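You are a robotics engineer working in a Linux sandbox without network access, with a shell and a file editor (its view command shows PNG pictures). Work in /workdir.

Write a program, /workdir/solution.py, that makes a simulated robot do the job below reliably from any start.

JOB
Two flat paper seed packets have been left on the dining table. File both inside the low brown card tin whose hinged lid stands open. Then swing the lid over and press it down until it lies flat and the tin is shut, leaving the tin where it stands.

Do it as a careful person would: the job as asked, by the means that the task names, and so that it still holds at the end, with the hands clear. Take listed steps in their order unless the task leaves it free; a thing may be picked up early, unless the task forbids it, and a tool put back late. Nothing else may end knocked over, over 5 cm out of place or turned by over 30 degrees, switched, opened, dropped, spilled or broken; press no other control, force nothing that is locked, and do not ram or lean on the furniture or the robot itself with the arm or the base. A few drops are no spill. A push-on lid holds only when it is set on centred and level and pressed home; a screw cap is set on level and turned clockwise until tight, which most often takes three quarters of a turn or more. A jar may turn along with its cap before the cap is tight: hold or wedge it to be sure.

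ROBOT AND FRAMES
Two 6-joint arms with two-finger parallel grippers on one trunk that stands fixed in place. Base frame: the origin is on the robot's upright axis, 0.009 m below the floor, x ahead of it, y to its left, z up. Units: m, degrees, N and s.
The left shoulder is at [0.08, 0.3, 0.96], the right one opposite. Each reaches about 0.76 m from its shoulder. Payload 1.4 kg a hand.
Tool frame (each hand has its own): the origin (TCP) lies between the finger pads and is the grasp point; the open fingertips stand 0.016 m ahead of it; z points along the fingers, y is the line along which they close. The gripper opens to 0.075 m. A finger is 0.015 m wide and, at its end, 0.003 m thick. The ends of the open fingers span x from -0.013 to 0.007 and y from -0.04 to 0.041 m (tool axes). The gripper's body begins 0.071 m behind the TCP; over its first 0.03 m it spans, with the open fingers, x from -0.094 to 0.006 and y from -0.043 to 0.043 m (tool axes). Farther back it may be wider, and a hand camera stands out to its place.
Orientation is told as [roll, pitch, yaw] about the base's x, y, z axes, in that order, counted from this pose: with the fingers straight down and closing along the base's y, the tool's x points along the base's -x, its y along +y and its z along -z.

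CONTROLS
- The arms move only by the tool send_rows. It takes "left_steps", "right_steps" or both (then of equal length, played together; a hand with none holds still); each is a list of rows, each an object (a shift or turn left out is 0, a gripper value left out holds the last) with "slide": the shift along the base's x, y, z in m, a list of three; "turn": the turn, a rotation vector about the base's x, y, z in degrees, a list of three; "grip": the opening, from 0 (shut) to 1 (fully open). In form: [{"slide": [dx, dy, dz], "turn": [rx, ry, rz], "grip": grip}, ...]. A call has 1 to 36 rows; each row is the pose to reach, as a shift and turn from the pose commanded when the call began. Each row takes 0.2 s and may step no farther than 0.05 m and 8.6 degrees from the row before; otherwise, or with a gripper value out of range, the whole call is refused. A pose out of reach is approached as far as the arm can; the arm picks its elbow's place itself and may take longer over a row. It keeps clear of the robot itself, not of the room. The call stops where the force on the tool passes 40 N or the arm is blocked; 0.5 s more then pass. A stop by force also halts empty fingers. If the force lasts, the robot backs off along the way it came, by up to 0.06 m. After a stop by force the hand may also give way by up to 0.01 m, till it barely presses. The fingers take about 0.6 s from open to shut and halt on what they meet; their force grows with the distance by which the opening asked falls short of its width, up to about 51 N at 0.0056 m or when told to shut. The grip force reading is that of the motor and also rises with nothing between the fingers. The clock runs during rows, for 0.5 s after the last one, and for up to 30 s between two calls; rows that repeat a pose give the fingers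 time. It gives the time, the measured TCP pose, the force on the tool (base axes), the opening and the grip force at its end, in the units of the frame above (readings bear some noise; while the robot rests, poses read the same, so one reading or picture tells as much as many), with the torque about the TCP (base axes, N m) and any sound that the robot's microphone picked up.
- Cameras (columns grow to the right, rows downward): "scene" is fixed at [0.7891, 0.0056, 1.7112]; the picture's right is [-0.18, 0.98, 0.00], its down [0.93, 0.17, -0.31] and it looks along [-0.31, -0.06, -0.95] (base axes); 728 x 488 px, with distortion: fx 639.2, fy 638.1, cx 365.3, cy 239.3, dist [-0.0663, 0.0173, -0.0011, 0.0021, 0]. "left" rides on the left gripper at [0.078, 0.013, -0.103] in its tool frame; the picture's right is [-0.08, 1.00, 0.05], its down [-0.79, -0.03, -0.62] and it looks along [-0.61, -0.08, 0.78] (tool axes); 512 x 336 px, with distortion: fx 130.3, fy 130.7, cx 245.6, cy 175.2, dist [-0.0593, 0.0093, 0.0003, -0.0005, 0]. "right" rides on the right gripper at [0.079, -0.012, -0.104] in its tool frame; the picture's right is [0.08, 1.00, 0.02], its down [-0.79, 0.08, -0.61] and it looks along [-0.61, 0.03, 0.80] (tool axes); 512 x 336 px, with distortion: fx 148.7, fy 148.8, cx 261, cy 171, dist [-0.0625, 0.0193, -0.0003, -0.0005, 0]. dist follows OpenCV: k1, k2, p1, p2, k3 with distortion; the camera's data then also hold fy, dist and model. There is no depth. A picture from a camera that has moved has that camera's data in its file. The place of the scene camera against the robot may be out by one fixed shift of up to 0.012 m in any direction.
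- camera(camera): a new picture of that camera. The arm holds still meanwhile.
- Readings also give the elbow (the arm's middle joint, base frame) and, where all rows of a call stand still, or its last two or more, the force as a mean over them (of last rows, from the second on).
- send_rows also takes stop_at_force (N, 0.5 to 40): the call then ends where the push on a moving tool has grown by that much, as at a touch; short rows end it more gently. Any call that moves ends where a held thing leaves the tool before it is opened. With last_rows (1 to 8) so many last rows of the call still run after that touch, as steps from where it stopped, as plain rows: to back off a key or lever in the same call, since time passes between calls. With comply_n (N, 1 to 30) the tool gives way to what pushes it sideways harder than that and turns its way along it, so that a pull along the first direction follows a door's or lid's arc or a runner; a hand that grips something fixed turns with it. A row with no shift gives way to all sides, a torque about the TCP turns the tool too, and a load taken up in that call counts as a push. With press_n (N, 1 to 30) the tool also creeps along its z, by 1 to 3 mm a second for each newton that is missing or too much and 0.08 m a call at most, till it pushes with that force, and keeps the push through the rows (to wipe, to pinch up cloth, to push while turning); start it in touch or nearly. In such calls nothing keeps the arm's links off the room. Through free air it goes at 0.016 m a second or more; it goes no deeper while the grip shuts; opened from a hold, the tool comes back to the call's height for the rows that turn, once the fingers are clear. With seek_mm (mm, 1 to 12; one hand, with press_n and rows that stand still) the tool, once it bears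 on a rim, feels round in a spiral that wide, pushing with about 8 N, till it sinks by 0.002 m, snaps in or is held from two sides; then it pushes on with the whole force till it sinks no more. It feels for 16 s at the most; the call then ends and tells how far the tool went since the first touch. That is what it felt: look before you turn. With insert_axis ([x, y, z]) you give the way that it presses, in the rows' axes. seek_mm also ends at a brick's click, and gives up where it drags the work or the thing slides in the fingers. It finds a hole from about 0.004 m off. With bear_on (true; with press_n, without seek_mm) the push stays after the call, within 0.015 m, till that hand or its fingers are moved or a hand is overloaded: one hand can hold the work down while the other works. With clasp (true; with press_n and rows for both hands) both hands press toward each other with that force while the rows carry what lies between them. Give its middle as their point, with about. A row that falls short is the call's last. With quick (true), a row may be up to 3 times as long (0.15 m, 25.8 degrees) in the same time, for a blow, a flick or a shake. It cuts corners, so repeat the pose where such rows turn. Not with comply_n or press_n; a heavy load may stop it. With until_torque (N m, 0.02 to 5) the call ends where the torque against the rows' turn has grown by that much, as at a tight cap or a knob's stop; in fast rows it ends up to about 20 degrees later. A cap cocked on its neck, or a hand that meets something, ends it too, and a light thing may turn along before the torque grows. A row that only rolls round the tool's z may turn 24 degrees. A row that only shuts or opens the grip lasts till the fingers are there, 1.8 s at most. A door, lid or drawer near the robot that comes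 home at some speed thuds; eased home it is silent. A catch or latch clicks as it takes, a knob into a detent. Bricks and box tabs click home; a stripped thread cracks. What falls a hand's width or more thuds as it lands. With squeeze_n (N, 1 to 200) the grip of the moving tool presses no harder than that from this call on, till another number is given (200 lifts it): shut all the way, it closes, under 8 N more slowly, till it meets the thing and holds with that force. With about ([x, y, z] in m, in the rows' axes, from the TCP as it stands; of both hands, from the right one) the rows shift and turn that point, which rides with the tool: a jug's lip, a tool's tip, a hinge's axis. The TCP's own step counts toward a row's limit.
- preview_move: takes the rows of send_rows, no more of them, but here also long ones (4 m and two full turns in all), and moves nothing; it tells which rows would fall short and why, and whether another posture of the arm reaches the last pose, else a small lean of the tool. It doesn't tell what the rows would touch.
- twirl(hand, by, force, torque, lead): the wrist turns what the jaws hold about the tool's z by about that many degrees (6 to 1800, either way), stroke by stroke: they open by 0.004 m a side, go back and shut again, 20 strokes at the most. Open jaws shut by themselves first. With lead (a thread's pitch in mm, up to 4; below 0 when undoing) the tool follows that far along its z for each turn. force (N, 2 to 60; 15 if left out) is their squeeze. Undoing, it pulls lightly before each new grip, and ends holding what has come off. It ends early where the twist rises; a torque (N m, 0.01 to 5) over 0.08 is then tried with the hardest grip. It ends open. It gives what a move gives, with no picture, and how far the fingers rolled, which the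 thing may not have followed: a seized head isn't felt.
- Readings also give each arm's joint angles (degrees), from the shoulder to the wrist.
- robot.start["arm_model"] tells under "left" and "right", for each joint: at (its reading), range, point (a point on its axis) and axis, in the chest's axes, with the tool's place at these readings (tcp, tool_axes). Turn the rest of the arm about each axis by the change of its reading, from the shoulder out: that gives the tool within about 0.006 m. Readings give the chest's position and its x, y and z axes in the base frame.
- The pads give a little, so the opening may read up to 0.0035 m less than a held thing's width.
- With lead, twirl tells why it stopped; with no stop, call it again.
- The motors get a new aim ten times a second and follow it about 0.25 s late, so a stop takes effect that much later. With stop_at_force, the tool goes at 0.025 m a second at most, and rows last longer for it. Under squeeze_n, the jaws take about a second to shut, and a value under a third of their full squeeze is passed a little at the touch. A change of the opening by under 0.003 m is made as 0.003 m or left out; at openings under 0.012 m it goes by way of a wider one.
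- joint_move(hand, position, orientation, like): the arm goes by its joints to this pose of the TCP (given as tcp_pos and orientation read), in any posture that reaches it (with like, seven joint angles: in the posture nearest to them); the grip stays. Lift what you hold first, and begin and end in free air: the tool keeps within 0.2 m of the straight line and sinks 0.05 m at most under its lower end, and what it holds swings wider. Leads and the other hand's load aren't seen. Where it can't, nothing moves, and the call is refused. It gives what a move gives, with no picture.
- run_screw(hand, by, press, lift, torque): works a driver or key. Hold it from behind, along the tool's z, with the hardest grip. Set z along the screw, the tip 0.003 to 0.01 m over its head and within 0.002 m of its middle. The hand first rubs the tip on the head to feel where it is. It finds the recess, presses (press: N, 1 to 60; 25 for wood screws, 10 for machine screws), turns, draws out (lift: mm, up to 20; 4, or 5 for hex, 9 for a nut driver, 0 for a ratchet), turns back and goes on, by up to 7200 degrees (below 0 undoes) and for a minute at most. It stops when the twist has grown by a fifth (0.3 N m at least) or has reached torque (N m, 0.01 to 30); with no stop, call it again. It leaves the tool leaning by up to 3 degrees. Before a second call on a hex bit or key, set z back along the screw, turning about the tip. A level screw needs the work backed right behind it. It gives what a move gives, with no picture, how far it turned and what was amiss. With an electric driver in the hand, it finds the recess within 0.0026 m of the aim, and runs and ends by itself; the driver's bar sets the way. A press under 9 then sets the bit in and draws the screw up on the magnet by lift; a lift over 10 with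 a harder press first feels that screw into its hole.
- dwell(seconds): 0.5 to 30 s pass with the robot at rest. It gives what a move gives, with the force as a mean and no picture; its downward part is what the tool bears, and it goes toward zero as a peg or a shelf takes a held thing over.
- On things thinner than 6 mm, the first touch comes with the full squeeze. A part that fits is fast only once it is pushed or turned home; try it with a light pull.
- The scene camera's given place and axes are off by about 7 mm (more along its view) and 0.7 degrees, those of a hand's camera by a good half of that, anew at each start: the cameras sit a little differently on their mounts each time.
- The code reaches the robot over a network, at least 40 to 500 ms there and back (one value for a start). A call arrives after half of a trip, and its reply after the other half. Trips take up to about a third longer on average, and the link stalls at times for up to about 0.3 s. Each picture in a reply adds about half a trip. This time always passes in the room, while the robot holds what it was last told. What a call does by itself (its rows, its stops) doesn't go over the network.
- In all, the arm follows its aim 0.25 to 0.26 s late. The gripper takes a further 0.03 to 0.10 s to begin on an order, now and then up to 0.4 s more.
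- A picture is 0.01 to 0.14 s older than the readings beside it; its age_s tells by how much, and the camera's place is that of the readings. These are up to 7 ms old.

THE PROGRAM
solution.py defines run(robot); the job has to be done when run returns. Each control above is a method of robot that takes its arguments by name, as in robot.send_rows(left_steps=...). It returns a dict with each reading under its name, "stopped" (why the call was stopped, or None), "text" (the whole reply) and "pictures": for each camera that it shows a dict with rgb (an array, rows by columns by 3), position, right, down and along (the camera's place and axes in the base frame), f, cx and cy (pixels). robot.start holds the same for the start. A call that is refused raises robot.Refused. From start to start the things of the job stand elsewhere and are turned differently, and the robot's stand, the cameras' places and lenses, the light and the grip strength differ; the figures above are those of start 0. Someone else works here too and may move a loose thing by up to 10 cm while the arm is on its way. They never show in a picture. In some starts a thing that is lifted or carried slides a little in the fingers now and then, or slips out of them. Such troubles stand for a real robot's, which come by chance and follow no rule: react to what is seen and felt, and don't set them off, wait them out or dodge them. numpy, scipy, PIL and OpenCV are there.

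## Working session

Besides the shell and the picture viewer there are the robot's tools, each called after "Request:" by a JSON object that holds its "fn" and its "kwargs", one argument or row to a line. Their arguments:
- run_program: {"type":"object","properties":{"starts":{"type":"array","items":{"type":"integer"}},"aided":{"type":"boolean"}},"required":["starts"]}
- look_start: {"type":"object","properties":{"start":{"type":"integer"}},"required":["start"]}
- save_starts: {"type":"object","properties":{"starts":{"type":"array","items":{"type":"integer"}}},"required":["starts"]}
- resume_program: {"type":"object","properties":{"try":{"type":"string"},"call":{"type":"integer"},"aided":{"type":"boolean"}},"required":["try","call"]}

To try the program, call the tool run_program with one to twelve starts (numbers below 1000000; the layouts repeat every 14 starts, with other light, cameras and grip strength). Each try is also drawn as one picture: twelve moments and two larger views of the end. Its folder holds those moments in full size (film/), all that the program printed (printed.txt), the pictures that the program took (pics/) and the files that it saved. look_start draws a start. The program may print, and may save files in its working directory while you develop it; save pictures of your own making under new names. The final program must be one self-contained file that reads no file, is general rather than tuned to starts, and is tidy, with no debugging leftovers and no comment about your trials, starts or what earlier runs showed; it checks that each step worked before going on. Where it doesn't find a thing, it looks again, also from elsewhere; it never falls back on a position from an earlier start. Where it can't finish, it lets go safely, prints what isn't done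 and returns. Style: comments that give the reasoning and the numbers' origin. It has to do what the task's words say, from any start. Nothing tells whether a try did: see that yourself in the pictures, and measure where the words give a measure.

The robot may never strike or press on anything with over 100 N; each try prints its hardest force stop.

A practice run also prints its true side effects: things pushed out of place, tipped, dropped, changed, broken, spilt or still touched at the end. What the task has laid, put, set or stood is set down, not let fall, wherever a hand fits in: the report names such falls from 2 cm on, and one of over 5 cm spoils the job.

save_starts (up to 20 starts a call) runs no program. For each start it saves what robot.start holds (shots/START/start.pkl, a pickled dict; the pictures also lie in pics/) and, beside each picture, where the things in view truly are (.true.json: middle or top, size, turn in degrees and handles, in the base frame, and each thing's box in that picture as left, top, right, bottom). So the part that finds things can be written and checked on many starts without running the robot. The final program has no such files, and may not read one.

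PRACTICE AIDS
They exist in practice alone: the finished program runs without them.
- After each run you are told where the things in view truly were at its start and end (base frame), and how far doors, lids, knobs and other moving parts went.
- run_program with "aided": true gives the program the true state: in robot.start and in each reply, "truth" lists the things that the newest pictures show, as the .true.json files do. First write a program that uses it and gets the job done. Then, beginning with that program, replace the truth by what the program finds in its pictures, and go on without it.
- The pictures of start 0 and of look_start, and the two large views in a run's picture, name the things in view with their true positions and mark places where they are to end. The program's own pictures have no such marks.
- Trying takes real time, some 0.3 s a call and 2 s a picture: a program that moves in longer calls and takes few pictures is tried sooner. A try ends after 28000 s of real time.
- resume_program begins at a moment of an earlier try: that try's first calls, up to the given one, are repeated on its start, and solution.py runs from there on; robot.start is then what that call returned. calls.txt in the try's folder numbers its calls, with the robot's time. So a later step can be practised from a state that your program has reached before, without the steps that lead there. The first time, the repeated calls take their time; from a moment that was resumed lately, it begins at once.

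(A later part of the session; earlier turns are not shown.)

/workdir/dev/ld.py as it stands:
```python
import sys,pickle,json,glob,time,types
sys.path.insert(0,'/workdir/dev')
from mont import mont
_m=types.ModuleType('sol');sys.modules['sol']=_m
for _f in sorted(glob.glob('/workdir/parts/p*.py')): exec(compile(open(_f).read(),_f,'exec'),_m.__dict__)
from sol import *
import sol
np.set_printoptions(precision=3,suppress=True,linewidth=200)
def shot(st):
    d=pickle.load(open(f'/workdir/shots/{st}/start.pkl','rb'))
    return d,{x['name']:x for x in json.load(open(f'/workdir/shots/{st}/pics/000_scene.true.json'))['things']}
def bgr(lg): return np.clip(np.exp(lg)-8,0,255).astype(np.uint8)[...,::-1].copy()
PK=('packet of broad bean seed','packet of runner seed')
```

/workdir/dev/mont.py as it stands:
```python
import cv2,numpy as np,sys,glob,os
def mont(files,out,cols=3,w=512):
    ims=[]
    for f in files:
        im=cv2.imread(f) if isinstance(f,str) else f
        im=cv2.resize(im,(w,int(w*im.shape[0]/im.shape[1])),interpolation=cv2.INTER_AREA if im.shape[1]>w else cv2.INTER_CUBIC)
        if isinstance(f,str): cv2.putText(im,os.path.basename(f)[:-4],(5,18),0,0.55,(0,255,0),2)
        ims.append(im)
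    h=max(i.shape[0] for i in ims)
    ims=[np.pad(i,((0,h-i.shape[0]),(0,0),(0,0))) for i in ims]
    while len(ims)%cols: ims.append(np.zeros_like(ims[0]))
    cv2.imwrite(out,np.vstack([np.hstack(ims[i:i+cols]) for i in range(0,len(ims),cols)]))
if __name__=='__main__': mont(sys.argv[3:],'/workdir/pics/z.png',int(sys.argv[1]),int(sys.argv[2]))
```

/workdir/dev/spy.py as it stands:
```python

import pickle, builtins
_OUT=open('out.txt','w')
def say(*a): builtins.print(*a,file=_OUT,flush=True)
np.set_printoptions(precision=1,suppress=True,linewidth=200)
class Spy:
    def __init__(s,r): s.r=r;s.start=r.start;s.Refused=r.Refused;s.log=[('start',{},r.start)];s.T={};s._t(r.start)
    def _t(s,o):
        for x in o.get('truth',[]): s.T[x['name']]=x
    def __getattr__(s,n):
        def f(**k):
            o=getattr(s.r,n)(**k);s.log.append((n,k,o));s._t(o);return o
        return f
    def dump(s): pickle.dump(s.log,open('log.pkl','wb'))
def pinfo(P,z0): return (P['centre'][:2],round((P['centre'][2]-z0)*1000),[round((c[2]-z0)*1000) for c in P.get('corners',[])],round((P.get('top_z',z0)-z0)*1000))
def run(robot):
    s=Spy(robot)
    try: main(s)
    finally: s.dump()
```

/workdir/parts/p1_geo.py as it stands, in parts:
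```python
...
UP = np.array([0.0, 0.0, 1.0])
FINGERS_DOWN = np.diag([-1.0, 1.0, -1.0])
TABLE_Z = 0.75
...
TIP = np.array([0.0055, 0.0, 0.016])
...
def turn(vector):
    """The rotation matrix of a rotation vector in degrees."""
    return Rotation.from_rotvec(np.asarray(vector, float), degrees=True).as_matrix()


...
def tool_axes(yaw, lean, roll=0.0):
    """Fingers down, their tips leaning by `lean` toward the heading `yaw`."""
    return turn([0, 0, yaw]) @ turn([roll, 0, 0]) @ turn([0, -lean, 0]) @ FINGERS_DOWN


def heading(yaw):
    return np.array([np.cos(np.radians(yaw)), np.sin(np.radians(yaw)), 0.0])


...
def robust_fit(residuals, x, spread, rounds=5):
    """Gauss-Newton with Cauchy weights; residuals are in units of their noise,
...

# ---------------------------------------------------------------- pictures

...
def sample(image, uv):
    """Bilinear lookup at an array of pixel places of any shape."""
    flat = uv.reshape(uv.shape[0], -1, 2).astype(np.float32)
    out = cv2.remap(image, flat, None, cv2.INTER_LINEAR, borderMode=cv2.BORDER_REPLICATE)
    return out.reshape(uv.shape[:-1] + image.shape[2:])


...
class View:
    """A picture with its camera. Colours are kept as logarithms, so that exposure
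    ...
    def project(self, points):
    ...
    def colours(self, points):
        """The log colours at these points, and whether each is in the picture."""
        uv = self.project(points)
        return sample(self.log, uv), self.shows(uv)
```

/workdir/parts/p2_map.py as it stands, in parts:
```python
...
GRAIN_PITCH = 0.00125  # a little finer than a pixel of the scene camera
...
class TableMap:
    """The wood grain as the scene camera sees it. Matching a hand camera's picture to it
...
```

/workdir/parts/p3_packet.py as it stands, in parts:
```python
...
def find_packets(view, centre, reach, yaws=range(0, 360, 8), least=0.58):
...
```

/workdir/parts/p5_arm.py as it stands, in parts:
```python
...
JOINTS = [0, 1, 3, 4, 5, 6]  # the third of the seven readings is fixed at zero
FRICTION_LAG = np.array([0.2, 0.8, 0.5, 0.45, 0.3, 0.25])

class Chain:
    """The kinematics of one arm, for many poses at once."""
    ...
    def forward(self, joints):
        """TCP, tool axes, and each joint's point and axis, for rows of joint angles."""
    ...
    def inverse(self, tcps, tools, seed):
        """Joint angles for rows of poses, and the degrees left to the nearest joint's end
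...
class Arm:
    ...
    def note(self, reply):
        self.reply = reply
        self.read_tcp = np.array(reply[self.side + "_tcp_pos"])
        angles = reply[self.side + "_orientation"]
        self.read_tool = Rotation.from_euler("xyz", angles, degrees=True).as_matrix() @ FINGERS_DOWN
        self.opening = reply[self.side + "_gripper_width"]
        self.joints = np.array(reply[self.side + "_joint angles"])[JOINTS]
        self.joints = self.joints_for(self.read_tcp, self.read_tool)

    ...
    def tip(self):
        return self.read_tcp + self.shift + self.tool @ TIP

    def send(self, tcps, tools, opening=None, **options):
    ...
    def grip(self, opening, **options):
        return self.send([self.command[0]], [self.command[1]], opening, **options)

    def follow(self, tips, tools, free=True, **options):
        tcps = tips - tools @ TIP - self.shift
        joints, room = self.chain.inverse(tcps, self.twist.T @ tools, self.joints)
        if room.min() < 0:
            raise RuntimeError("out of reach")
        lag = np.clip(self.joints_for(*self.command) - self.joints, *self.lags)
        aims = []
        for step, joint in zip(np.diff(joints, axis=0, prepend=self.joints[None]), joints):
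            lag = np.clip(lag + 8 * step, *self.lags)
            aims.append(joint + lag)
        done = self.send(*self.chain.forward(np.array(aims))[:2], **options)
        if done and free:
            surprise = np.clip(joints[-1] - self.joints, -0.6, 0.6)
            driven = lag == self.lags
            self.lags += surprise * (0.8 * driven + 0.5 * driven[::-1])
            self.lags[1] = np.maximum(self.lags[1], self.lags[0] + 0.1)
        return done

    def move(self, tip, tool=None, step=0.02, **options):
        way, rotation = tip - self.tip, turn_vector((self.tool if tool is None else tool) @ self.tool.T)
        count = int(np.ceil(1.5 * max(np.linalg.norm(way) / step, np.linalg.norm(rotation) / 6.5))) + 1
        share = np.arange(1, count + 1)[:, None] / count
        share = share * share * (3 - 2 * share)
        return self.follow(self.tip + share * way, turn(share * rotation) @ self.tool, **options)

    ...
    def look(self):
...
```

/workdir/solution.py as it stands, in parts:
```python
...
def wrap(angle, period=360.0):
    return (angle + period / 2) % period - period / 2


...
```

```bash
cd /workdir; cat runs/009*/out.txt
```

```text
hover tipz 7.9 roll -0.3 along -4.6 across -0.9 w 0.075 0.1 Fz 0.7 (2, [], 0)  9
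mount [ 2.9 -0.9  0.4  2.9 -0.9  0.2] (36, 38)
touch tipz 7.7 roll 0.1 along -4.5 across 0.4 w 0.0619 0.0 Fz 0.9 (2, [], 0)  12
grip 15 1 tipz 7.9 roll 0.2 along -4.2 across 1.0 w 0.0399 0.1 Fz 0.7 (2, [], 0)  14
lift tipz 13.1 roll 0.1 along -5.3 across 1.1 w 0.0399 0.1 Fz -2.0 (2, [], 0)  16
lift tipz 19.7 roll 0.1 along -4.8 across 0.4 w 0.0399 0.2 Fz -2.7 (2, [], 0)  18
lift tipz 41.0 roll -0.2 along -2.4 across 0.1 w 0.0399 0.1 Fz -1.0 (2, [], 0)  20
dwell tipz 41.0 roll -0.2 along -2.4 across 0.2 w 0.0399 0.0 Fz -1.6 (2, [], 0)  21
up tipz 57.5 roll 0.1 along -5.1 across 1.1 w 0.0699 0.1 Fz -2.3 (2, [], 0)  24
hover tipz 9.4 roll -0.0 along -5.0 across -0.4 w 0.075 0.0 Fz 1.1 (2, [], 0)  34
mount [ 2.9 -0.9  0.2  3.  -1.1  0.5  3.3 -1.   0.7] (43, 44)
touch tipz 0.2 roll 0.1 along -2.5 across 0.3 w 0.0619 0.1 Fz 3.2 (2, [], 0)  41
grip 15 0.047 tipz 0.7 roll 0.2 along -3.1 across -0.2 w 0.047 0.9 Fz 3.0 (2, [1, 1, 1, 1], 4)  43
lift tipz 2.7 roll 0.1 along -3.5 across 0.5 w 0.047 0.3 Fz -1.5 (3, [2, 2, 2, 2], 6)  45
lift tipz 13.0 roll -0.5 along -2.7 across -1.1 w 0.0468 0.1 Fz -2.0 (6, [5, 6, 7, 6], 14)  47
lift tipz 30.5 roll 0.0 along -2.3 across 0.3 w 0.0468 0.0 Fz -2.8 (2, [1, 1, 1, 1], 4)  49
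dwell tipz 30.5 roll 0.0 along -2.3 across 0.3 w 0.0468 0.1 Fz -2.4 (2, [1, 1, 1, 1], 4)  50
up tipz 49.6 roll 0.1 along -2.7 across 0.6 w 0.0699 0.0 Fz -3.7 (2, [1, 1, 1, 1], 4)  53
hover tipz 9.6 roll -0.0 along -4.6 across 1.1 w 0.075 0.0 Fz 0.6 (2, [1, 1, 1, 1], 4)  63
mount [ 3.3 -1.   0.7  3.3 -0.7  0.3  3.  -1.1  0.7] (39, 41)
touch tipz 0.2 roll 0.1 along -3.2 across 0.3 w 0.0619 0.1 Fz 2.9 (2, [1, 1, 1, 1], 4)  70
grip 15 2 tipz 0.7 roll -0.0 along -3.3 across 0.3 w 0.0592 1.9 Fz 4.0 (2, [1, 1, 1, 1], 4)  72
lift tipz 5.0 roll 0.3 along -5.4 across 2.2 w 0.0401 0.8 Fz -0.2 (3, [2, 2, 3, 3], 7)  74
lift tipz 13.5 roll -0.0 along -1.5 across -0.4 w 0.0399 0.1 Fz -2.3 (2, [1, 1, 2, 1], 7)  76
lift tipz 30.8 roll -0.3 along -1.4 across -0.9 w 0.0399 0.2 Fz -2.4 (2, [1, 1, 1, 1], 6)  78
dwell tipz 31.1 roll -0.3 along -1.3 across -1.1 w 0.0399 0.2 Fz -1.8 (2, [1, 1, 1, 1], 6)  79
up tipz 50.4 roll -0.1 along -4.3 across 0.0 w 0.0699 0.1 Fz -3.5 (2, [1, 4, 1, 1], 4)  82
hover tipz 9.7 roll 0.1 along -3.7 across 1.3 w 0.075 0.0 Fz 2.4 (3, [], 0)  9
mount [-0.2 -4.6 -2.7 -0.3 -4.3 -2.9] (81, 81)
touch tipz 0.1 roll 0.0 along -4.3 across 0.1 w 0.0618 0.1 Fz 4.7 (3, [], 0)  17
grip 15 1 tipz -0.3 roll -0.2 along -3.3 across -0.7 w 0.0531 1.9 Fz 5.5 (3, [1, 1, 1, 1], 4)  19
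lift tipz 2.2 roll 0.2 along -4.2 across -0.4 w 0.0399 0.0 Fz -0.9 (3, [3, 4, 3, 3], 7)  21
lift tipz 11.5 roll -0.2 along -2.6 across -1.0 w 0.0399 0.1 Fz -2.3 (3, [2, 2, 2, 2], 7)  23
lift tipz 29.9 roll -0.2 along -4.1 across -0.0 w 0.0399 0.1 Fz -2.4 (3, [2, 2, 2, 1], 6)  25
dwell tipz 29.9 roll -0.2 along -4.1 across -0.0 w 0.0399 0.1 Fz -2.4 (3, [2, 2, 2, 1], 6)  26
up tipz 49.1 roll 0.2 along -3.1 across -0.7 w 0.0699 0.2 Fz -2.1 (3, [1, 2, 1, 1], 5)  29
hover tipz 10.5 roll -0.2 along -2.5 across -1.1 w 0.075 0.2 Fz 0.6 (3, [1, 1, 1, 1], 5)  39
mount [-0.3 -4.3 -2.9  0.1 -4.5 -3.  -0.  -4.5 -3.3] (81, 81)
touch tipz -0.2 roll -0.0 along -2.2 across -0.5 w 0.0618 0.0 Fz 4.2 (3, [1, 1, 1, 1], 5)  47
grip 15 0.047 tipz 0.1 roll -0.1 along -2.2 across -1.1 w 0.0468 0.1 Fz 3.5 (3, [1, 2, 1, 1], 5)  49
lift tipz 3.5 roll 0.3 along -1.4 across -1.3 w 0.0468 0.1 Fz -1.8 (4, [4, 4, 4, 3], 8)  51
lift tipz 14.7 roll -0.7 along -0.4 across -4.1 w 0.0468 0.0 Fz -1.4 (3, [1, 1, 1, 1], 6)  53
lift tipz 28.7 roll -0.1 along -3.3 across -0.9 w 0.0468 0.1 Fz -1.5 (3, [1, 1, 1, 1], 5)  55
dwell tipz 28.7 roll -0.1 along -3.3 across -0.9 w 0.0468 0.0 Fz -2.5 (3, [1, 1, 1, 1], 5)  56
up tipz 49.6 roll 0.5 along -4.2 across 0.0 w 0.0699 0.0 Fz -1.2 (3, [1, 1, 1, 1], 5)  59
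hover tipz 8.5 roll 0.2 along -6.0 across 1.1 w 0.0747 0.1 Fz 1.9 (3, [1, 1, 1, 1], 5)  69
mount [-0.  -4.5 -3.3 -0.4 -4.  -3.4 -0.  -4.5 -3.3] (75, 75)
touch tipz -0.7 roll -0.3 along -3.3 across -1.1 w 0.0618 0.0 Fz 2.5 (3, [1, 1, 1, 1], 5)  77
grip 15 2 tipz -0.5 roll -0.4 along -3.5 across -1.2 w 0.0381 0.2 Fz 2.8 (8, [4, 4, 4, 4], 17)  79
lift tipz 2.4 roll 0.2 along -3.1 across -1.0 w 0.0381 0.3 Fz -2.0 (8, [6, 4, 4, 4], 16)  81
lift tipz 11.9 roll -0.3 along -2.4 across -1.3 w 0.0381 0.0 Fz -1.9 (4, [4, 4, 5, 3], 8)  83
lift tipz 29.1 roll -0.1 along -2.9 across -0.2 w 0.0381 0.1 Fz -2.5 (3, [4, 4, 4, 3], 8)  85
dwell tipz 29.0 roll -0.1 along -2.5 across 0.1 w 0.0381 0.1 Fz -2.2 (3, [4, 4, 4, 3], 8)  86
up tipz 50.6 roll 0.1 along -4.4 across -0.7 w 0.0702 0.0 Fz -3.3 (3, [1, 1, 2, 2], 5)  89
```

```bash
cd /workdir; cat > dev/crop.py <<'E'
from ld import *
def crops(run,idx,half=0.06,n=300):
    L=pickle.load(open(f'/workdir/runs/{run}/log.pkl','rb'));out=[]
    for i in idx:
        while L[i][0]!='camera' or L[i][1]['camera']=='scene': i+=1
        s=L[i][1]['camera'];v=View(L[i][2]['pictures'][s]);j=i
        while s+'_tcp_pos' not in L[j][2]: j-=1
        o=L[j][2];R=Rotation.from_euler('xyz',o[s+'_orientation'],degrees=True).as_matrix()@FINGERS_DOWN
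        uv=v.project(np.array(o[s+'_tcp_pos'])+R@TIP);k=int(2*half/0.14*v.focal[0])
        im=cv2.resize(cv2.getRectSubPix(bgr(v.log),(k,k),tuple(uv)),(n,n),interpolation=cv2.INTER_CUBIC)
        cv2.putText(im,f"{i} t{o['time']} w{o[s+'_gripper_width']*1000:.0f}",(4,16),0,0.5,(255,0,0),1);out.append(im)
    return out
if __name__=='__main__':
    ims=[]
    for a in sys.argv[2:]:
        r,i=a.split(':');ims+=crops(r,map(int,i.split(',')))
    mont(ims,'/workdir/pics/z.png',int(sys.argv[1]),300)
E
python3 dev/crop.py 5 009_start13:41,43,45,47,49 009_start5:17,19,21,23,25,77,79,81,83,85
```

```text
(no output)
```

View /workdir/pics/z.png

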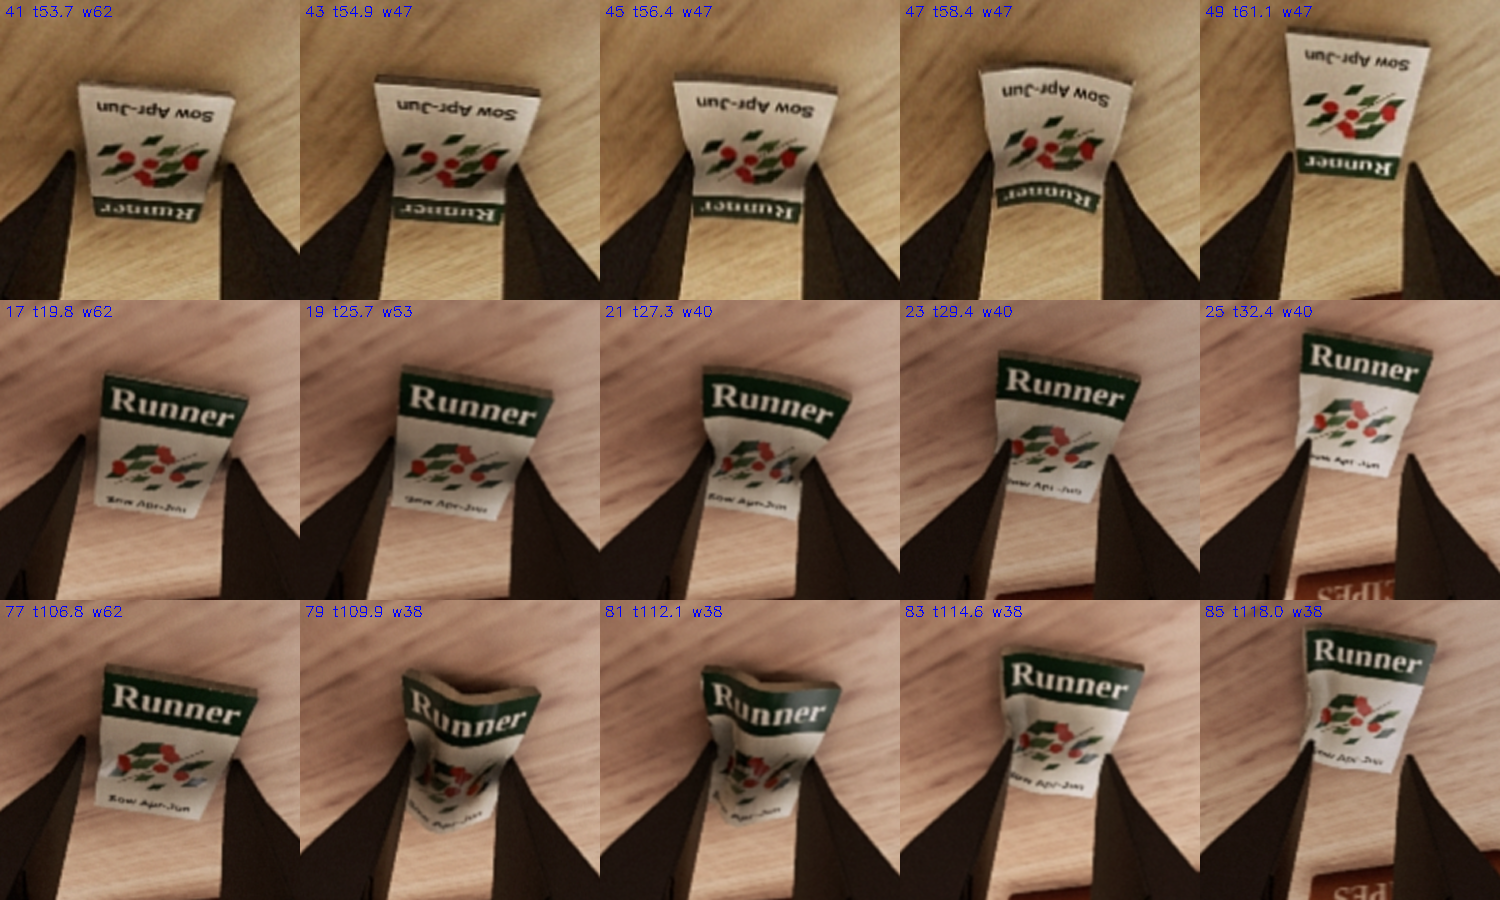

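```bash
cd /workdir; cat >> parts/p2_map.py <<'E'

@dataclass
class Edge:
    """The table's edge that faces the robot."""
    yaw: float       # of the direction that leads from it onto the table
    distance: float  # from the robot's axis
    ends: tuple      # how far it runs to the right (negative) and to the left

    def point(self, along, inward=0.0):
        return ((self.distance + inward) * heading(self.yaw) + along * heading(self.yaw + 90)
                + TABLE_Z * UP)

    def inward(self, points):
        return points @ heading(self.yaw) - self.distance

    def along(self, points):
        return points @ heading(self.yaw + 90)


def find_edge(scene, table):
    """The longest straight step from the darker floor up to the table's wood."""
    def steps(yaw, distances, places, gap):
        points = (distances[:, None, None] * heading(yaw) + TABLE_Z * UP
                  + places[None, :, None] * heading(yaw + 90))
        near, far = (scene.colours(points + s * heading(yaw))[0].mean(axis=2) for s in (-gap, gap))
        cells = (points + 0.016 * heading(yaw) - table.grid[0, 0])[..., 1::-1] / GRAIN_PITCH
        return np.exp(far) - np.exp(near), far - near, sample(table.wood, cells)

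    distances, places = np.arange(0.15, 0.55, 0.003), np.arange(-0.8, 0.8, 0.008)
    lines = []
    for yaw in range(-60, 61):
        _, ratio, wood = steps(yaw, distances, places, 0.006)
        length = (np.clip(ratio, -0.3, 0.3) * wood).sum(axis=1)
        lines.append((length.max(), yaw, distances[length.argmax()]))
    _, yaw, distance = max(lines)

    offsets = np.arange(-0.012, 0.0121, 0.0005)
    rise, ratio, wood = steps(yaw, distance + offsets, places, 0.0015)
    seen = (ratio.max(axis=0) > 0.12) & (wood[len(offsets) // 2] > 0.5)
    places, offsets = places[seen], offsets[rise.argmax(axis=0)][seen]
    if len(places) < 25:
        return None
    line = np.zeros(2)
    for noise in (0.003, 0.001):
        line = robust_fit(lambda x: (x[0] + x[1] * places - offsets) / noise, line, [0.01, 0.05])
    places = places[np.abs(line[0] + line[1] * places - offsets) < 0.002]
    # Lone hits are chairs and floorboards that happen to cross the line.
    places = places[(np.abs(places - places[:, None]) < 0.05).sum(axis=1) >= 6]
    if len(places) < 25:
        return None
    return Edge(yaw - np.degrees(line[1]), distance + line[0], (places.min(), places.max()))

E
cat > dev/t_edge.py <<'E'
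from ld import *
ims=[];R={}
for st in range(100):
    d,T=shot(st);v=View(d['pictures']['scene']);M=TableMap(v);E=find_edge(v,M)
    if E is None: print(st,None);continue
    c=np.array(T[PK[0]]['centre']);P=find_packets(v,np.r_[c[:2],0.755],0.04,yaws=[T[PK[0]]['yaw']-90],least=0.4)[0]
    R.setdefault(st%14,[]).append([E.yaw,E.distance*1000,E.inward(P.centre)*1000,E.ends[0]*1000,E.ends[1]*1000])
    if st<14:
        im=bgr(v.colours(M.grid)[0]);im[M.wood>0,0]=200
        q=[tuple(((E.point(a)-M.grid[0,0])[1::-1]/GRAIN_PITCH).astype(int).tolist()) for a in E.ends];cv2.line(im,*q,(0,0,255),3)
        for y in (-.3,.3): cv2.circle(im,tuple(((np.array([0.06,y,0])-M.grid[0,0])[1::-1]/GRAIN_PITCH).astype(int).tolist()),10,(0,255,0),-1)
        im=im[200:1000,180:1100][::-1,::-1].copy();cv2.putText(im,str(st),(10,60),0,2,(0,255,0),4);ims.append(im)
for k,a in R.items(): print(k,np.median(a,0).round(1),np.ptp(a,axis=0).round(1))
mont(ims,'pics/z.png',5,360)
E
python3 dev/t_edge.py
```

```text
0 [  -2.2  369.2  198.2 -236.   312. ] [  1.9  31.8   6.1  80.  120. ]
1 [   5.7  370.7  148.2 -336.   304. ] [  0.7  29.4   1.8 160.  168. ]
2 [   1.4  298.4  105.6 -328.   400. ] [  0.9  19.1   2.1 112.   64. ]
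3 [  -6.6  308.6  262.4 -264.   336. ] [  1.4  21.6   2.3 160.  128. ]
4 [  -4.2  403.7   70.4 -288.   336. ] [  1.3  37.8   1.9  48.  104. ]
5 [  -4.7  319.6  263.8 -328.   352. ] [ 1.4 22.1  6.  32.  32. ]
6 [  -2.7  372.5   67.1 -304.   368. ] [  1.6  36.7   1.9 352.   32. ]
7 [-41.3 253.1  87.   24.  648. ] [  1.   23.4   2.7 168.   96. ]
8 [  -1.1  315.7  207.3 -352.   304. ] [ 1.2 22.2  6.2 32.  24. ]
9 [   3.3  303.4  222.  -288.   352. ] [  0.9  22.8   6.5 152.  168. ]
10 [  -5.6  295.8  170.8 -280.   280. ] [  2.   27.4   3.3 112.  160. ]
11 [   5.3  355.8  266.5 -312.   304. ] [  0.6  24.6   3.6 224.  208. ]
12 [  -6.4  341.   101.5 -208.   328. ] [  1.6  23.7   1.  256.  280. ]
13 [   3.9  371.7   41.5 -328.   304. ] [  0.7  41.1   1.   32.  112. ]
```

View /workdir/pics/z.png

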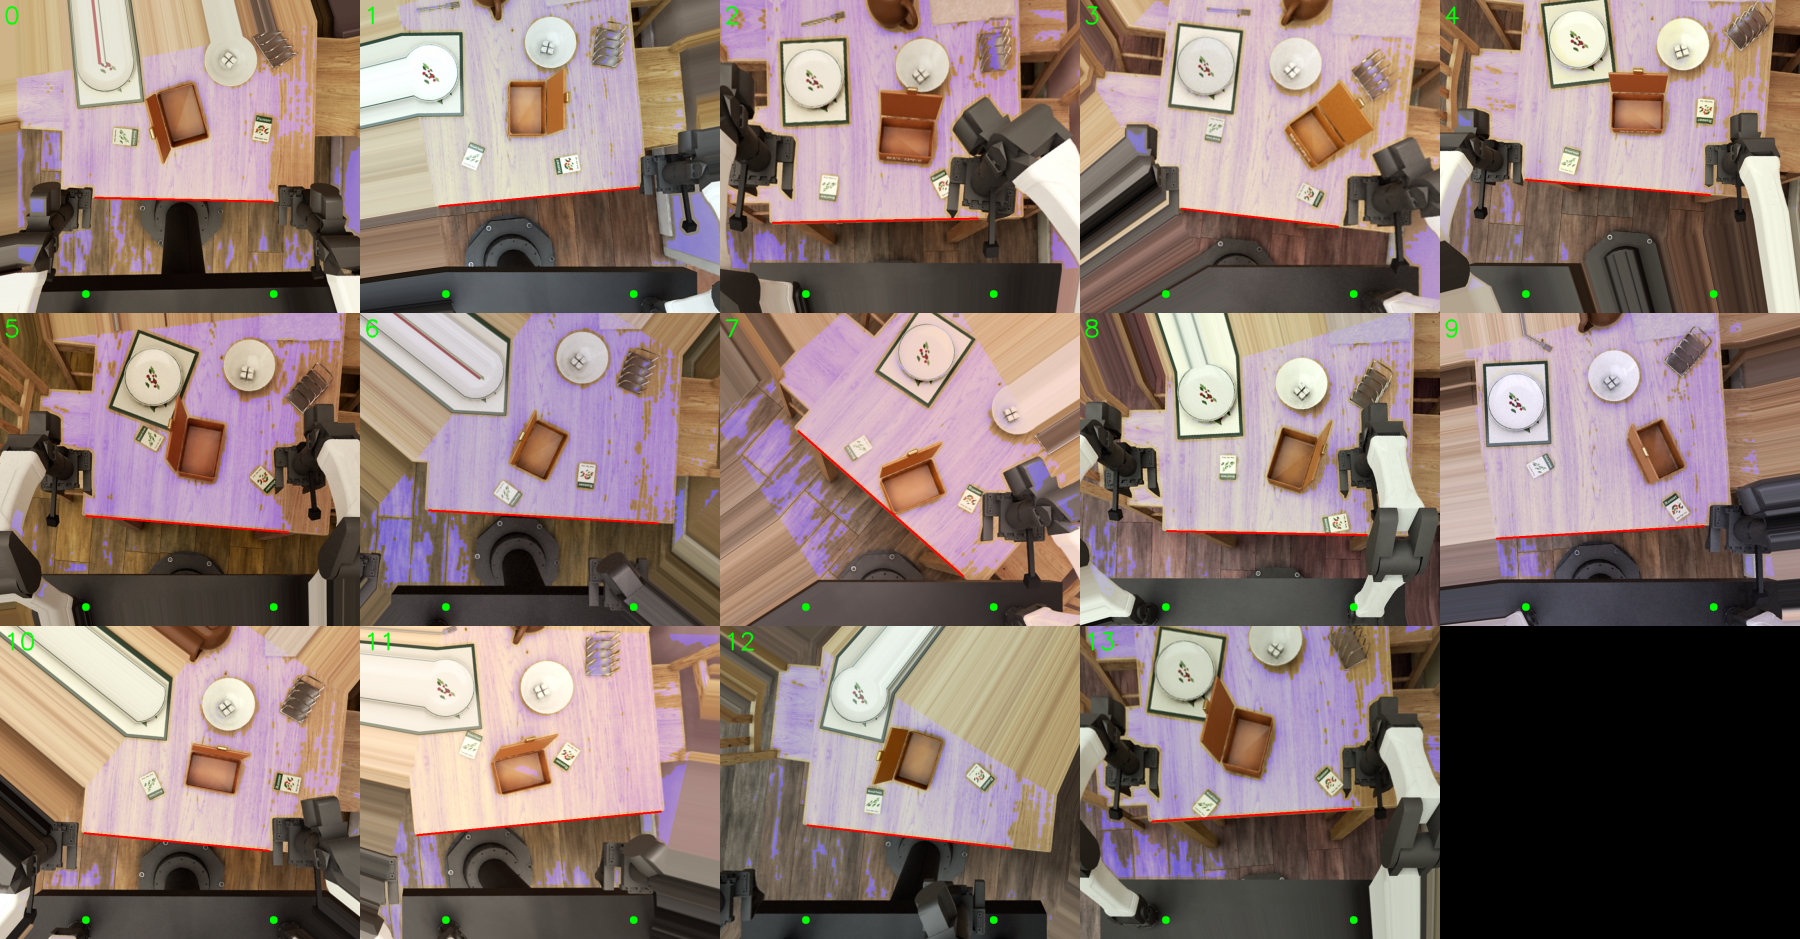

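```bash
cd /workdir; cat > dev/k1.py <<'E'
from ld import *
d,T=shot(13);C=Chain(d,'right')
def pinch(h,th,s): return tool_axes(h,90-th)@turn([0,0,90*s])
H=np.arange(-120,121,10)
print(' '*22+''.join('%-3d'%h if h%30==0 else '' for h in H))
for xe in (0.29,0.36):
  for th in (15,30,45):
    for y in (-0.3,-0.2,-0.1,0,0.1):
        R=np.array([pinch(h,th,1) for h in H]);p=np.array([xe,y,0.755])-R@TIP
        q,room=C.inverse(p,R,np.array([20,40,130,0,90,0.]))
        w=C.forward(q)[2][:,3]
        print('x%.2f th%d y%5.2f     '%(xe,th,y)+''.join('.' if r<3 else str(int(np.clip(a[0]*100/5,0,9))) for r,a in zip(room,w)))
E
python3 dev/k1.py
python3 - <<'E'
import cv2,numpy as np
a=cv2.imread('/workdir/shots/2/pics/000_scene.png');b=cv2.imread('/workdir/shots/15/pics/000_scene.png');c=cv2.imread('/workdir/shots/7/pics/000_scene.png')
ims=[a[170:470,440:728],b[20:260,420:700],c[0:260,390:728]]
cv2.imwrite('/workdir/pics/z.png',np.hstack([cv2.resize((255*(i/255.)**0.7).astype(np.uint8),(int(i.shape[1]*520/i.shape[0]),520),interpolation=cv2.INTER_CUBIC) for i in ims]))
E
```

```text
                      -120-90-60-300  30 60 90 120
x0.29 th15 y-0.30     .7655..........2345677...
x0.29 th15 y-0.20     ....4.............456789.
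x0.29 th15 y-0.10     ....................56789
x0.29 th15 y 0.00     .....................5678
x0.29 th15 y 0.10     ..............2.....55677
x0.29 th30 y-0.30     766............3345667889
x0.29 th30 y-0.20     .6654............34567889
x0.29 th30 y-0.10     ..................3456788
x0.29 th30 y 0.00     ..................4455678
x0.29 th30 y 0.10     ...............3334455677
x0.29 th45 y-0.30     7.............33445667788
x0.29 th45 y-0.20     665.............344566788
x0.29 th45 y-0.10     ..55..........23334556778
x0.29 th45 y 0.00     ...............3344556677
x0.29 th45 y 0.10     ................344556677
x0.36 th15 y-0.30     ...7............45678....
x0.36 th15 y-0.20     ..................56799..
x0.36 th15 y-0.10     ...................56799.
x0.36 th15 y 0.00     ....................67899
x0.36 th15 y 0.10     .............33....567789
x0.36 th30 y-0.30     98............344567889..
x0.36 th30 y-0.20     ................455678999
x0.36 th30 y-0.10     .................45667899
x0.36 th30 y 0.00     ..............34445667899
x0.36 th30 y 0.10     ..............34455667889
x0.36 th45 y-0.30     ............3344566788999
x0.36 th45 y-0.20     87..........3344556678899
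x0.36 th45 y-0.10     .............444455677899
x0.36 th45 y 0.00     ..............44555677889
x0.36 th45 y 0.10     ...............4556677889
```

View /workdir/pics/z.png

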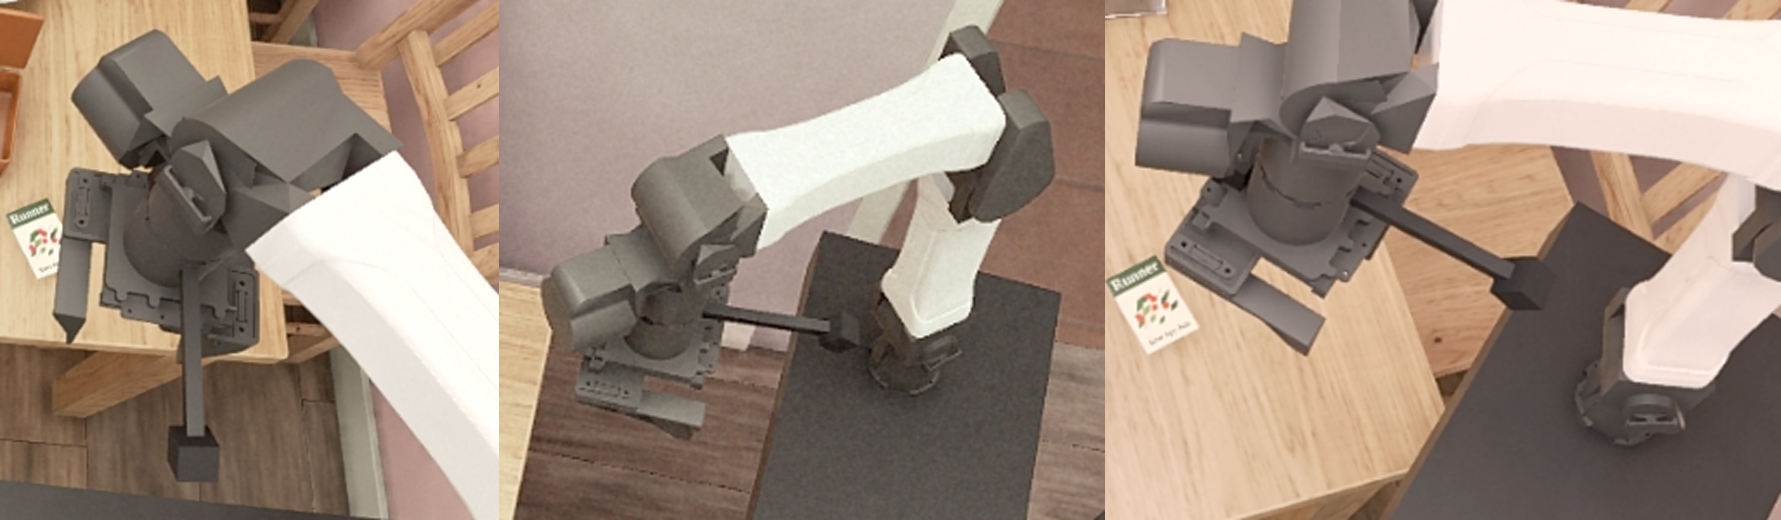

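```bash
cd /workdir; python3 - <<'E'
s=open('parts/p5_arm.py').read()
s=s.replace("def follow(self, tips, tools, free=True, **options):","def follow(self, tips, tools, push=None, **options):")
s=s.replace("""        done = self.send(*self.chain.forward(np.array(aims))[:2], **options)
        if done and free:""","""        if push is not None:
            _, _, points, axes = self.chain.forward(joints)
            levers = np.cross(axes, (tips - self.shift)[:, None] - points)
            aims += np.degrees(levers @ push / JOINT_STIFFNESS)
        done = self.send(*self.chain.forward(np.array(aims))[:2], **options)
        if done and push is None:""")
s=s.replace("FRICTION_LAG = ","JOINT_STIFFNESS = np.array([80, 80, 80, 10, 10, 10])\nFRICTION_LAG = ")
open('parts/p5_arm.py','w').write(s)
E
cat > dev/e2.py <<'E'
def main(robot):
    N='packet of runner seed';z0=robot.T['recipes tin']['foot_top_z'][0]
    scene=View(robot.start['pictures']['scene']);M=TableMap(scene);a=Arm(robot,'right',M);E=find_edge(scene,M)
    P=min(find_packets(scene,[0.5,-0.2,TABLE_Z+0.005],0.2),key=lambda p:p.centre[1])
    def st(tag):
        R=a.tool;o=a.reply
        say(tag,'tip in %.1f al %.1f z %.1f roll %.1f'%(E.inward(a.tip)*1000,E.along(a.tip)*1000,(a.tip[2]-TABLE_Z)*1000,np.degrees(np.arcsin(R[2,1]))),a.located,'w',o['right_gripper_width'],o['right_gripper_force'],'Fz',o['right_force'][2],'rel',(np.array(robot.T[N]['centre'])-a.read_tcp)@a.read_tool*1000,pinfo(robot.T[N],z0),(o['stopped'] or '')[:42],len(robot.log)-1)
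    yaw=wrap(P.yaw,180)*0.5;dyaw=wrap(E.yaw-P.yaw,180);R=tool_axes(yaw,10)
    for h in (0.06,0.025,0.015):
        a.move(np.r_[P.centre[:2],TABLE_Z+h],R)
        v=a.look();P=find_packets(v,P.centre,0.12)[0]
    a.grip(0.03);dyaw=wrap(E.yaw-P.yaw,180)
    c=P.centre+0.008*heading(E.yaw-dyaw)
    a.move(c+0.007*UP,R);a.look();st('hover')
    F=-1.5*UP
    a.move(c-0.001*UP,R,step=0.003,push=F);a.look();st('press')
    R=tool_axes(yaw+dyaw,5)
    for inw in (0.04,0.022):
        a.move(E.point(E.along(c),inw)+0.004*UP,R,step=0.008,push=F);a.look();st('drag')
    a.move(a.tip,push=F);st('relax')
    a.move(a.tip+0.04*UP,step=0.008);a.grip(0.075);P=find_packets(a.look(),a.tip*[1,1,0]+0.755*UP,0.1,least=0.4)[0];st('up');say(P,E.inward(P.centre),E.yaw)
    def pinch(h,th,s): return tool_axes(h,90-th)@turn([0,0,90*s])
    R=[r for r in (pinch(E.yaw+70,25,1),pinch(E.yaw+70,25,-1)) if r[0,0]>0][0]
    g=E.point(E.along(P.centre)+0.005,-0.009)+0.003*UP
    a.move(a.tip+0.06*UP);a.move(g+0.09*UP+0.07*heading(E.yaw),R);a.look();st('pre');robot.camera(camera='scene')
    a.grip(0.03)
    b=g-0.05*heading(E.yaw+60)
    a.move(b+0.03*UP,R);a.move(b,R);a.look();st('back')
    a.move(g,R,step=0.008);a.look();st('in');robot.camera(camera='scene')
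    a.grip(0,squeeze_n=5);a.look();st('grip')
    a.move(g+0.03*UP,R,step=0.008);a.move(g+0.07*UP+0.05*heading(E.yaw),R);a.look();st('lift');robot.camera(camera='scene')
    a.note(robot.dwell(seconds=10));st('dwell')
    R=turn(25*heading(E.yaw+160))@R;g=a.tip
    a.move(g,R);a.look();st('steep')
    a.note(robot.dwell(seconds=10));st('dwell')
    for h in (0.04,0.025,0.015):
        g[2]=TABLE_Z+h;a.move(g,R,step=0.008);a.look();st('lower')
    a.grip(0.02);a.look();st('open')
    a.move(g-0.04*R[:,2],R,step=0.008);a.look();st('out')
    a.move(a.tip+0.08*UP,R,opening=0.075);a.look();st('out');robot.camera(camera='scene')
E
cat parts/p*.py dev/spy.py dev/e2.py > solution.py
cat > dev/last.sh <<'E'
#!/bin/bash
# out.txt of the newest run_program call
n=$(ls /workdir/runs | sort | tail -1 | cut -d_ -f1)
for d in /workdir/runs/${n}_*; do echo "== $d"; cat $d/out.txt; done
E
chmod +x dev/last.sh
```

```text
(no output)
```

Request:
{"fn": "run_program", "kwargs": {
  "starts": [5,13],
  "aided": true
}}

```text
start 5: the program crashed; ended at 27 s after 20 calls; force stops 0; side effects: none; picture: runs/010_start5/film.png
truly, at the start (base frame, m): packet of broad bean seed middle [0.595, 0.11, 0.749], turned -30.0 degrees; recipes tin middle [0.547, -0.054, 0.773], turned -11.0 degrees; packet of runner seed middle [0.462, -0.256, 0.749], turned 136.0 degrees; recipes tin lid middle [0.56, 0.019, 0.865], turned to 100.0 degrees (shut 0.0, open 105.0); toast rack middle [0.744, -0.394, 0.778], turned -44.0 degrees; sugar lump middle [0.782, -0.207, 0.766], turned -9.0 degrees; sugar lump middle [0.786, -0.186, 0.766], turned -9.0 degrees; sugar bowl middle [0.793, -0.199, 0.778], turned -9.0 degrees; sugar lump middle [0.801, -0.211, 0.766], turned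 -9.0 degrees; sugar lump middle [0.805, -0.19, 0.766], turned -9.0 degrees
truly, at the end (base frame, m): packet of broad bean seed middle [0.595, 0.11, 0.749], turned -30.0 degrees; recipes tin middle [0.547, -0.054, 0.773], turned -11.0 degrees; packet of runner seed middle [0.329, -0.242, 0.749]; recipes tin lid middle [0.56, 0.019, 0.865], turned to 100.0 degrees (shut 0.0, open 105.0)
truly, parts that move: recipes tin lid turns from 0 (shut) to 105 (open) degrees: 100 at the start, 100 to 100 on the way, 100 at the end
Traceback (most recent call last):
  File "solution.py", line 550, in run
    try: main(s)
         ~~~~^^^
  File "solution.py", line 576, in main
    a.move(a.tip+0.06*UP);a.move(g+0.09*UP+0.07*heading(E.yaw),R);a.look();st('pre');robot.camera(camera='scene')
                          ~~~~~~^^^^^^^^^^^^^^^^^^^^^^^^^^^^^^^^^
  File "solution.py", line 488, in move
    return self.follow(self.tip + share * way, turn(share * rotation) @ self.tool, **options)
           ~~~~~~~~~~~^^^^^^^^^^^^^^^^^^^^^^^^^^^^^^^^^^^^^^^^^^^^^^^^^^^^^^^^^^^^^^^^^^^^^^^
  File "solution.py", line 465, in follow
    raise RuntimeError("out of reach")
RuntimeError: out of reach

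start 13: the program crashed; ended at 25 s after 20 calls; force stops 0; side effects: none; picture: runs/010_start13/film.png
truly, at the start (base frame, m): packet of broad bean seed middle [0.403, 0.154, 0.762], turned -130.0 degrees; recipes tin middle [0.579, 0.02, 0.786], turned -14.0 degrees; packet of runner seed middle [0.476, -0.234, 0.762], turned -46.0 degrees; recipes tin lid middle [0.598, 0.096, 0.878], turned to 103.6 degrees (shut 0.0, open 105.0); tea plate middle [0.807, 0.214, 0.775], turned 171.0 degrees; place mat middle [0.807, 0.214, 0.762], turned 171.0 degrees
truly, at the end (base frame, m): packet of broad bean seed middle [0.403, 0.154, 0.762], turned -130.0 degrees; recipes tin middle [0.579, 0.02, 0.786], turned -14.0 degrees; packet of runner seed middle [0.407, -0.232, 0.762]; recipes tin lid middle [0.598, 0.096, 0.878], turned to 103.6 degrees (shut 0.0, open 105.0); tea plate middle [0.807, 0.214, 0.775], turned 171.0 degrees; place mat middle [0.807, 0.214, 0.762], turned 171.0 degrees
truly, parts that move: recipes tin lid turns from 0 (shut) to 105 (open) degrees: 103.6 at the start, 103.6 to 103.6 on the way, 103.6 at the end
Traceback (most recent call last):
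  File "solution.py", line 550, in run
    try: main(s)
         ~~~~^^^
  File "solution.py", line 576, in main
    a.move(a.tip+0.06*UP);a.move(g+0.09*UP+0.07*heading(E.yaw),R);a.look();st('pre');robot.camera(camera='scene')
                          ~~~~~~^^^^^^^^^^^^^^^^^^^^^^^^^^^^^^^^^
  File "solution.py", line 488, in move
    return self.follow(self.tip + share * way, turn(share * rotation) @ self.tool, **options)
           ~~~~~~~~~~~^^^^^^^^^^^^^^^^^^^^^^^^^^^^^^^^^^^^^^^^^^^^^^^^^^^^^^^^^^^^^^^^^^^^^^^
  File "solution.py", line 465, in follow
    raise RuntimeError("out of reach")
RuntimeError: out of reach
```

```bash
cd /workdir; dev/last.sh
```

```text
== /workdir/runs/010_start13
hover tip in 93.7 al -252.7 z 11.9 roll 0.0 True w 0.0302 0.1 Fz 1.0 rel [14.  -2.8 23.1] ([0.476, -0.234], 2, [], 0)  9
press tip in 92.0 al -248.7 z 3.1 roll 0.0 True w 0.0302 0.0 Fz 3.3 rel [12.2 -5.3 14.1] ([0.475, -0.232], 2, [2, 4, 1, 2], 5)  11
drag tip in 45.9 al -243.3 z 2.6 roll 0.5 True w 0.0302 0.0 Fz -0.3 rel [ 9.8 -3.6 14.7] ([0.428, -0.228], 2, [2, 4, 4, 1], 5)  13
drag tip in 24.7 al -247.0 z 2.7 roll 0.3 True w 0.0302 0.1 Fz -2.3 rel [11.1 -2.7 15.1] ([0.407, -0.232], 2, [2, 1, 1, 1], 5)  15
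relax tip in 24.5 al -246.9 z 2.2 roll 0.2 True w 0.0302 0.3 Fz 0.2 rel [10.8 -2.7 14.6] ([0.407, -0.232], 2, [2, 1, 1, 1], 5)  16
up tip in 26.0 al -247.1 z 42.7 roll 0.3 True w 0.075 0.1 Fz -2.3 rel [17.1 -3.5 54.1] ([0.407, -0.232], 2, [1, 1, 1, 4], 4)  19
Packet(centre=array([ 0.4, -0.2,  0.8]), yaw=np.int64(186), score=0.7287569642066956) 0.018470750471947683 3.6745084548911953
== /workdir/runs/010_start5
hover tip in 163.8 al -223.9 z 13.0 roll 0.0 True w 0.03 0.0 Fz 0.7 rel [16.9 -5.1 26.7] ([0.462, -0.256], 3, [], 0)  9
press tip in 161.6 al -223.9 z 1.5 roll 0.0 True w 0.03 0.1 Fz 3.4 rel [12.5 -6.6 15.5] ([0.462, -0.256], 3, [2, 2, 1, 3], 6)  11
drag tip in 40.6 al -222.2 z 3.2 roll -0.6 True w 0.03 0.0 Fz -1.5 rel [ 3.  -5.  17.6] ([0.345, -0.243], 3, [1, 1, 4, 1], 5)  13
drag tip in 23.1 al -223.2 z 3.1 roll -0.1 True w 0.03 0.1 Fz -2.0 rel [ 1.3 -3.9 17.8] ([0.329, -0.242], 3, [3, 3, 4, 1], 5)  15
relax tip in 23.6 al -223.2 z 2.9 roll -0.1 True w 0.03 0.1 Fz -0.9 rel [ 1.7 -4.1 17.6] ([0.329, -0.242], 3, [3, 3, 1, 1], 5)  16
up tip in 26.4 al -220.9 z 43.2 roll 0.2 True w 0.0747 0.0 Fz -1.0 rel [ 9.7 -7.3 58.5] ([0.329, -0.242], 3, [3, 3, 1, 1], 5)  19
Packet(centre=array([ 0.3, -0.3,  0.8]), yaw=np.int64(351), score=0.7372533679008484) 0.026098940366886814 -4.654703608561923
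```

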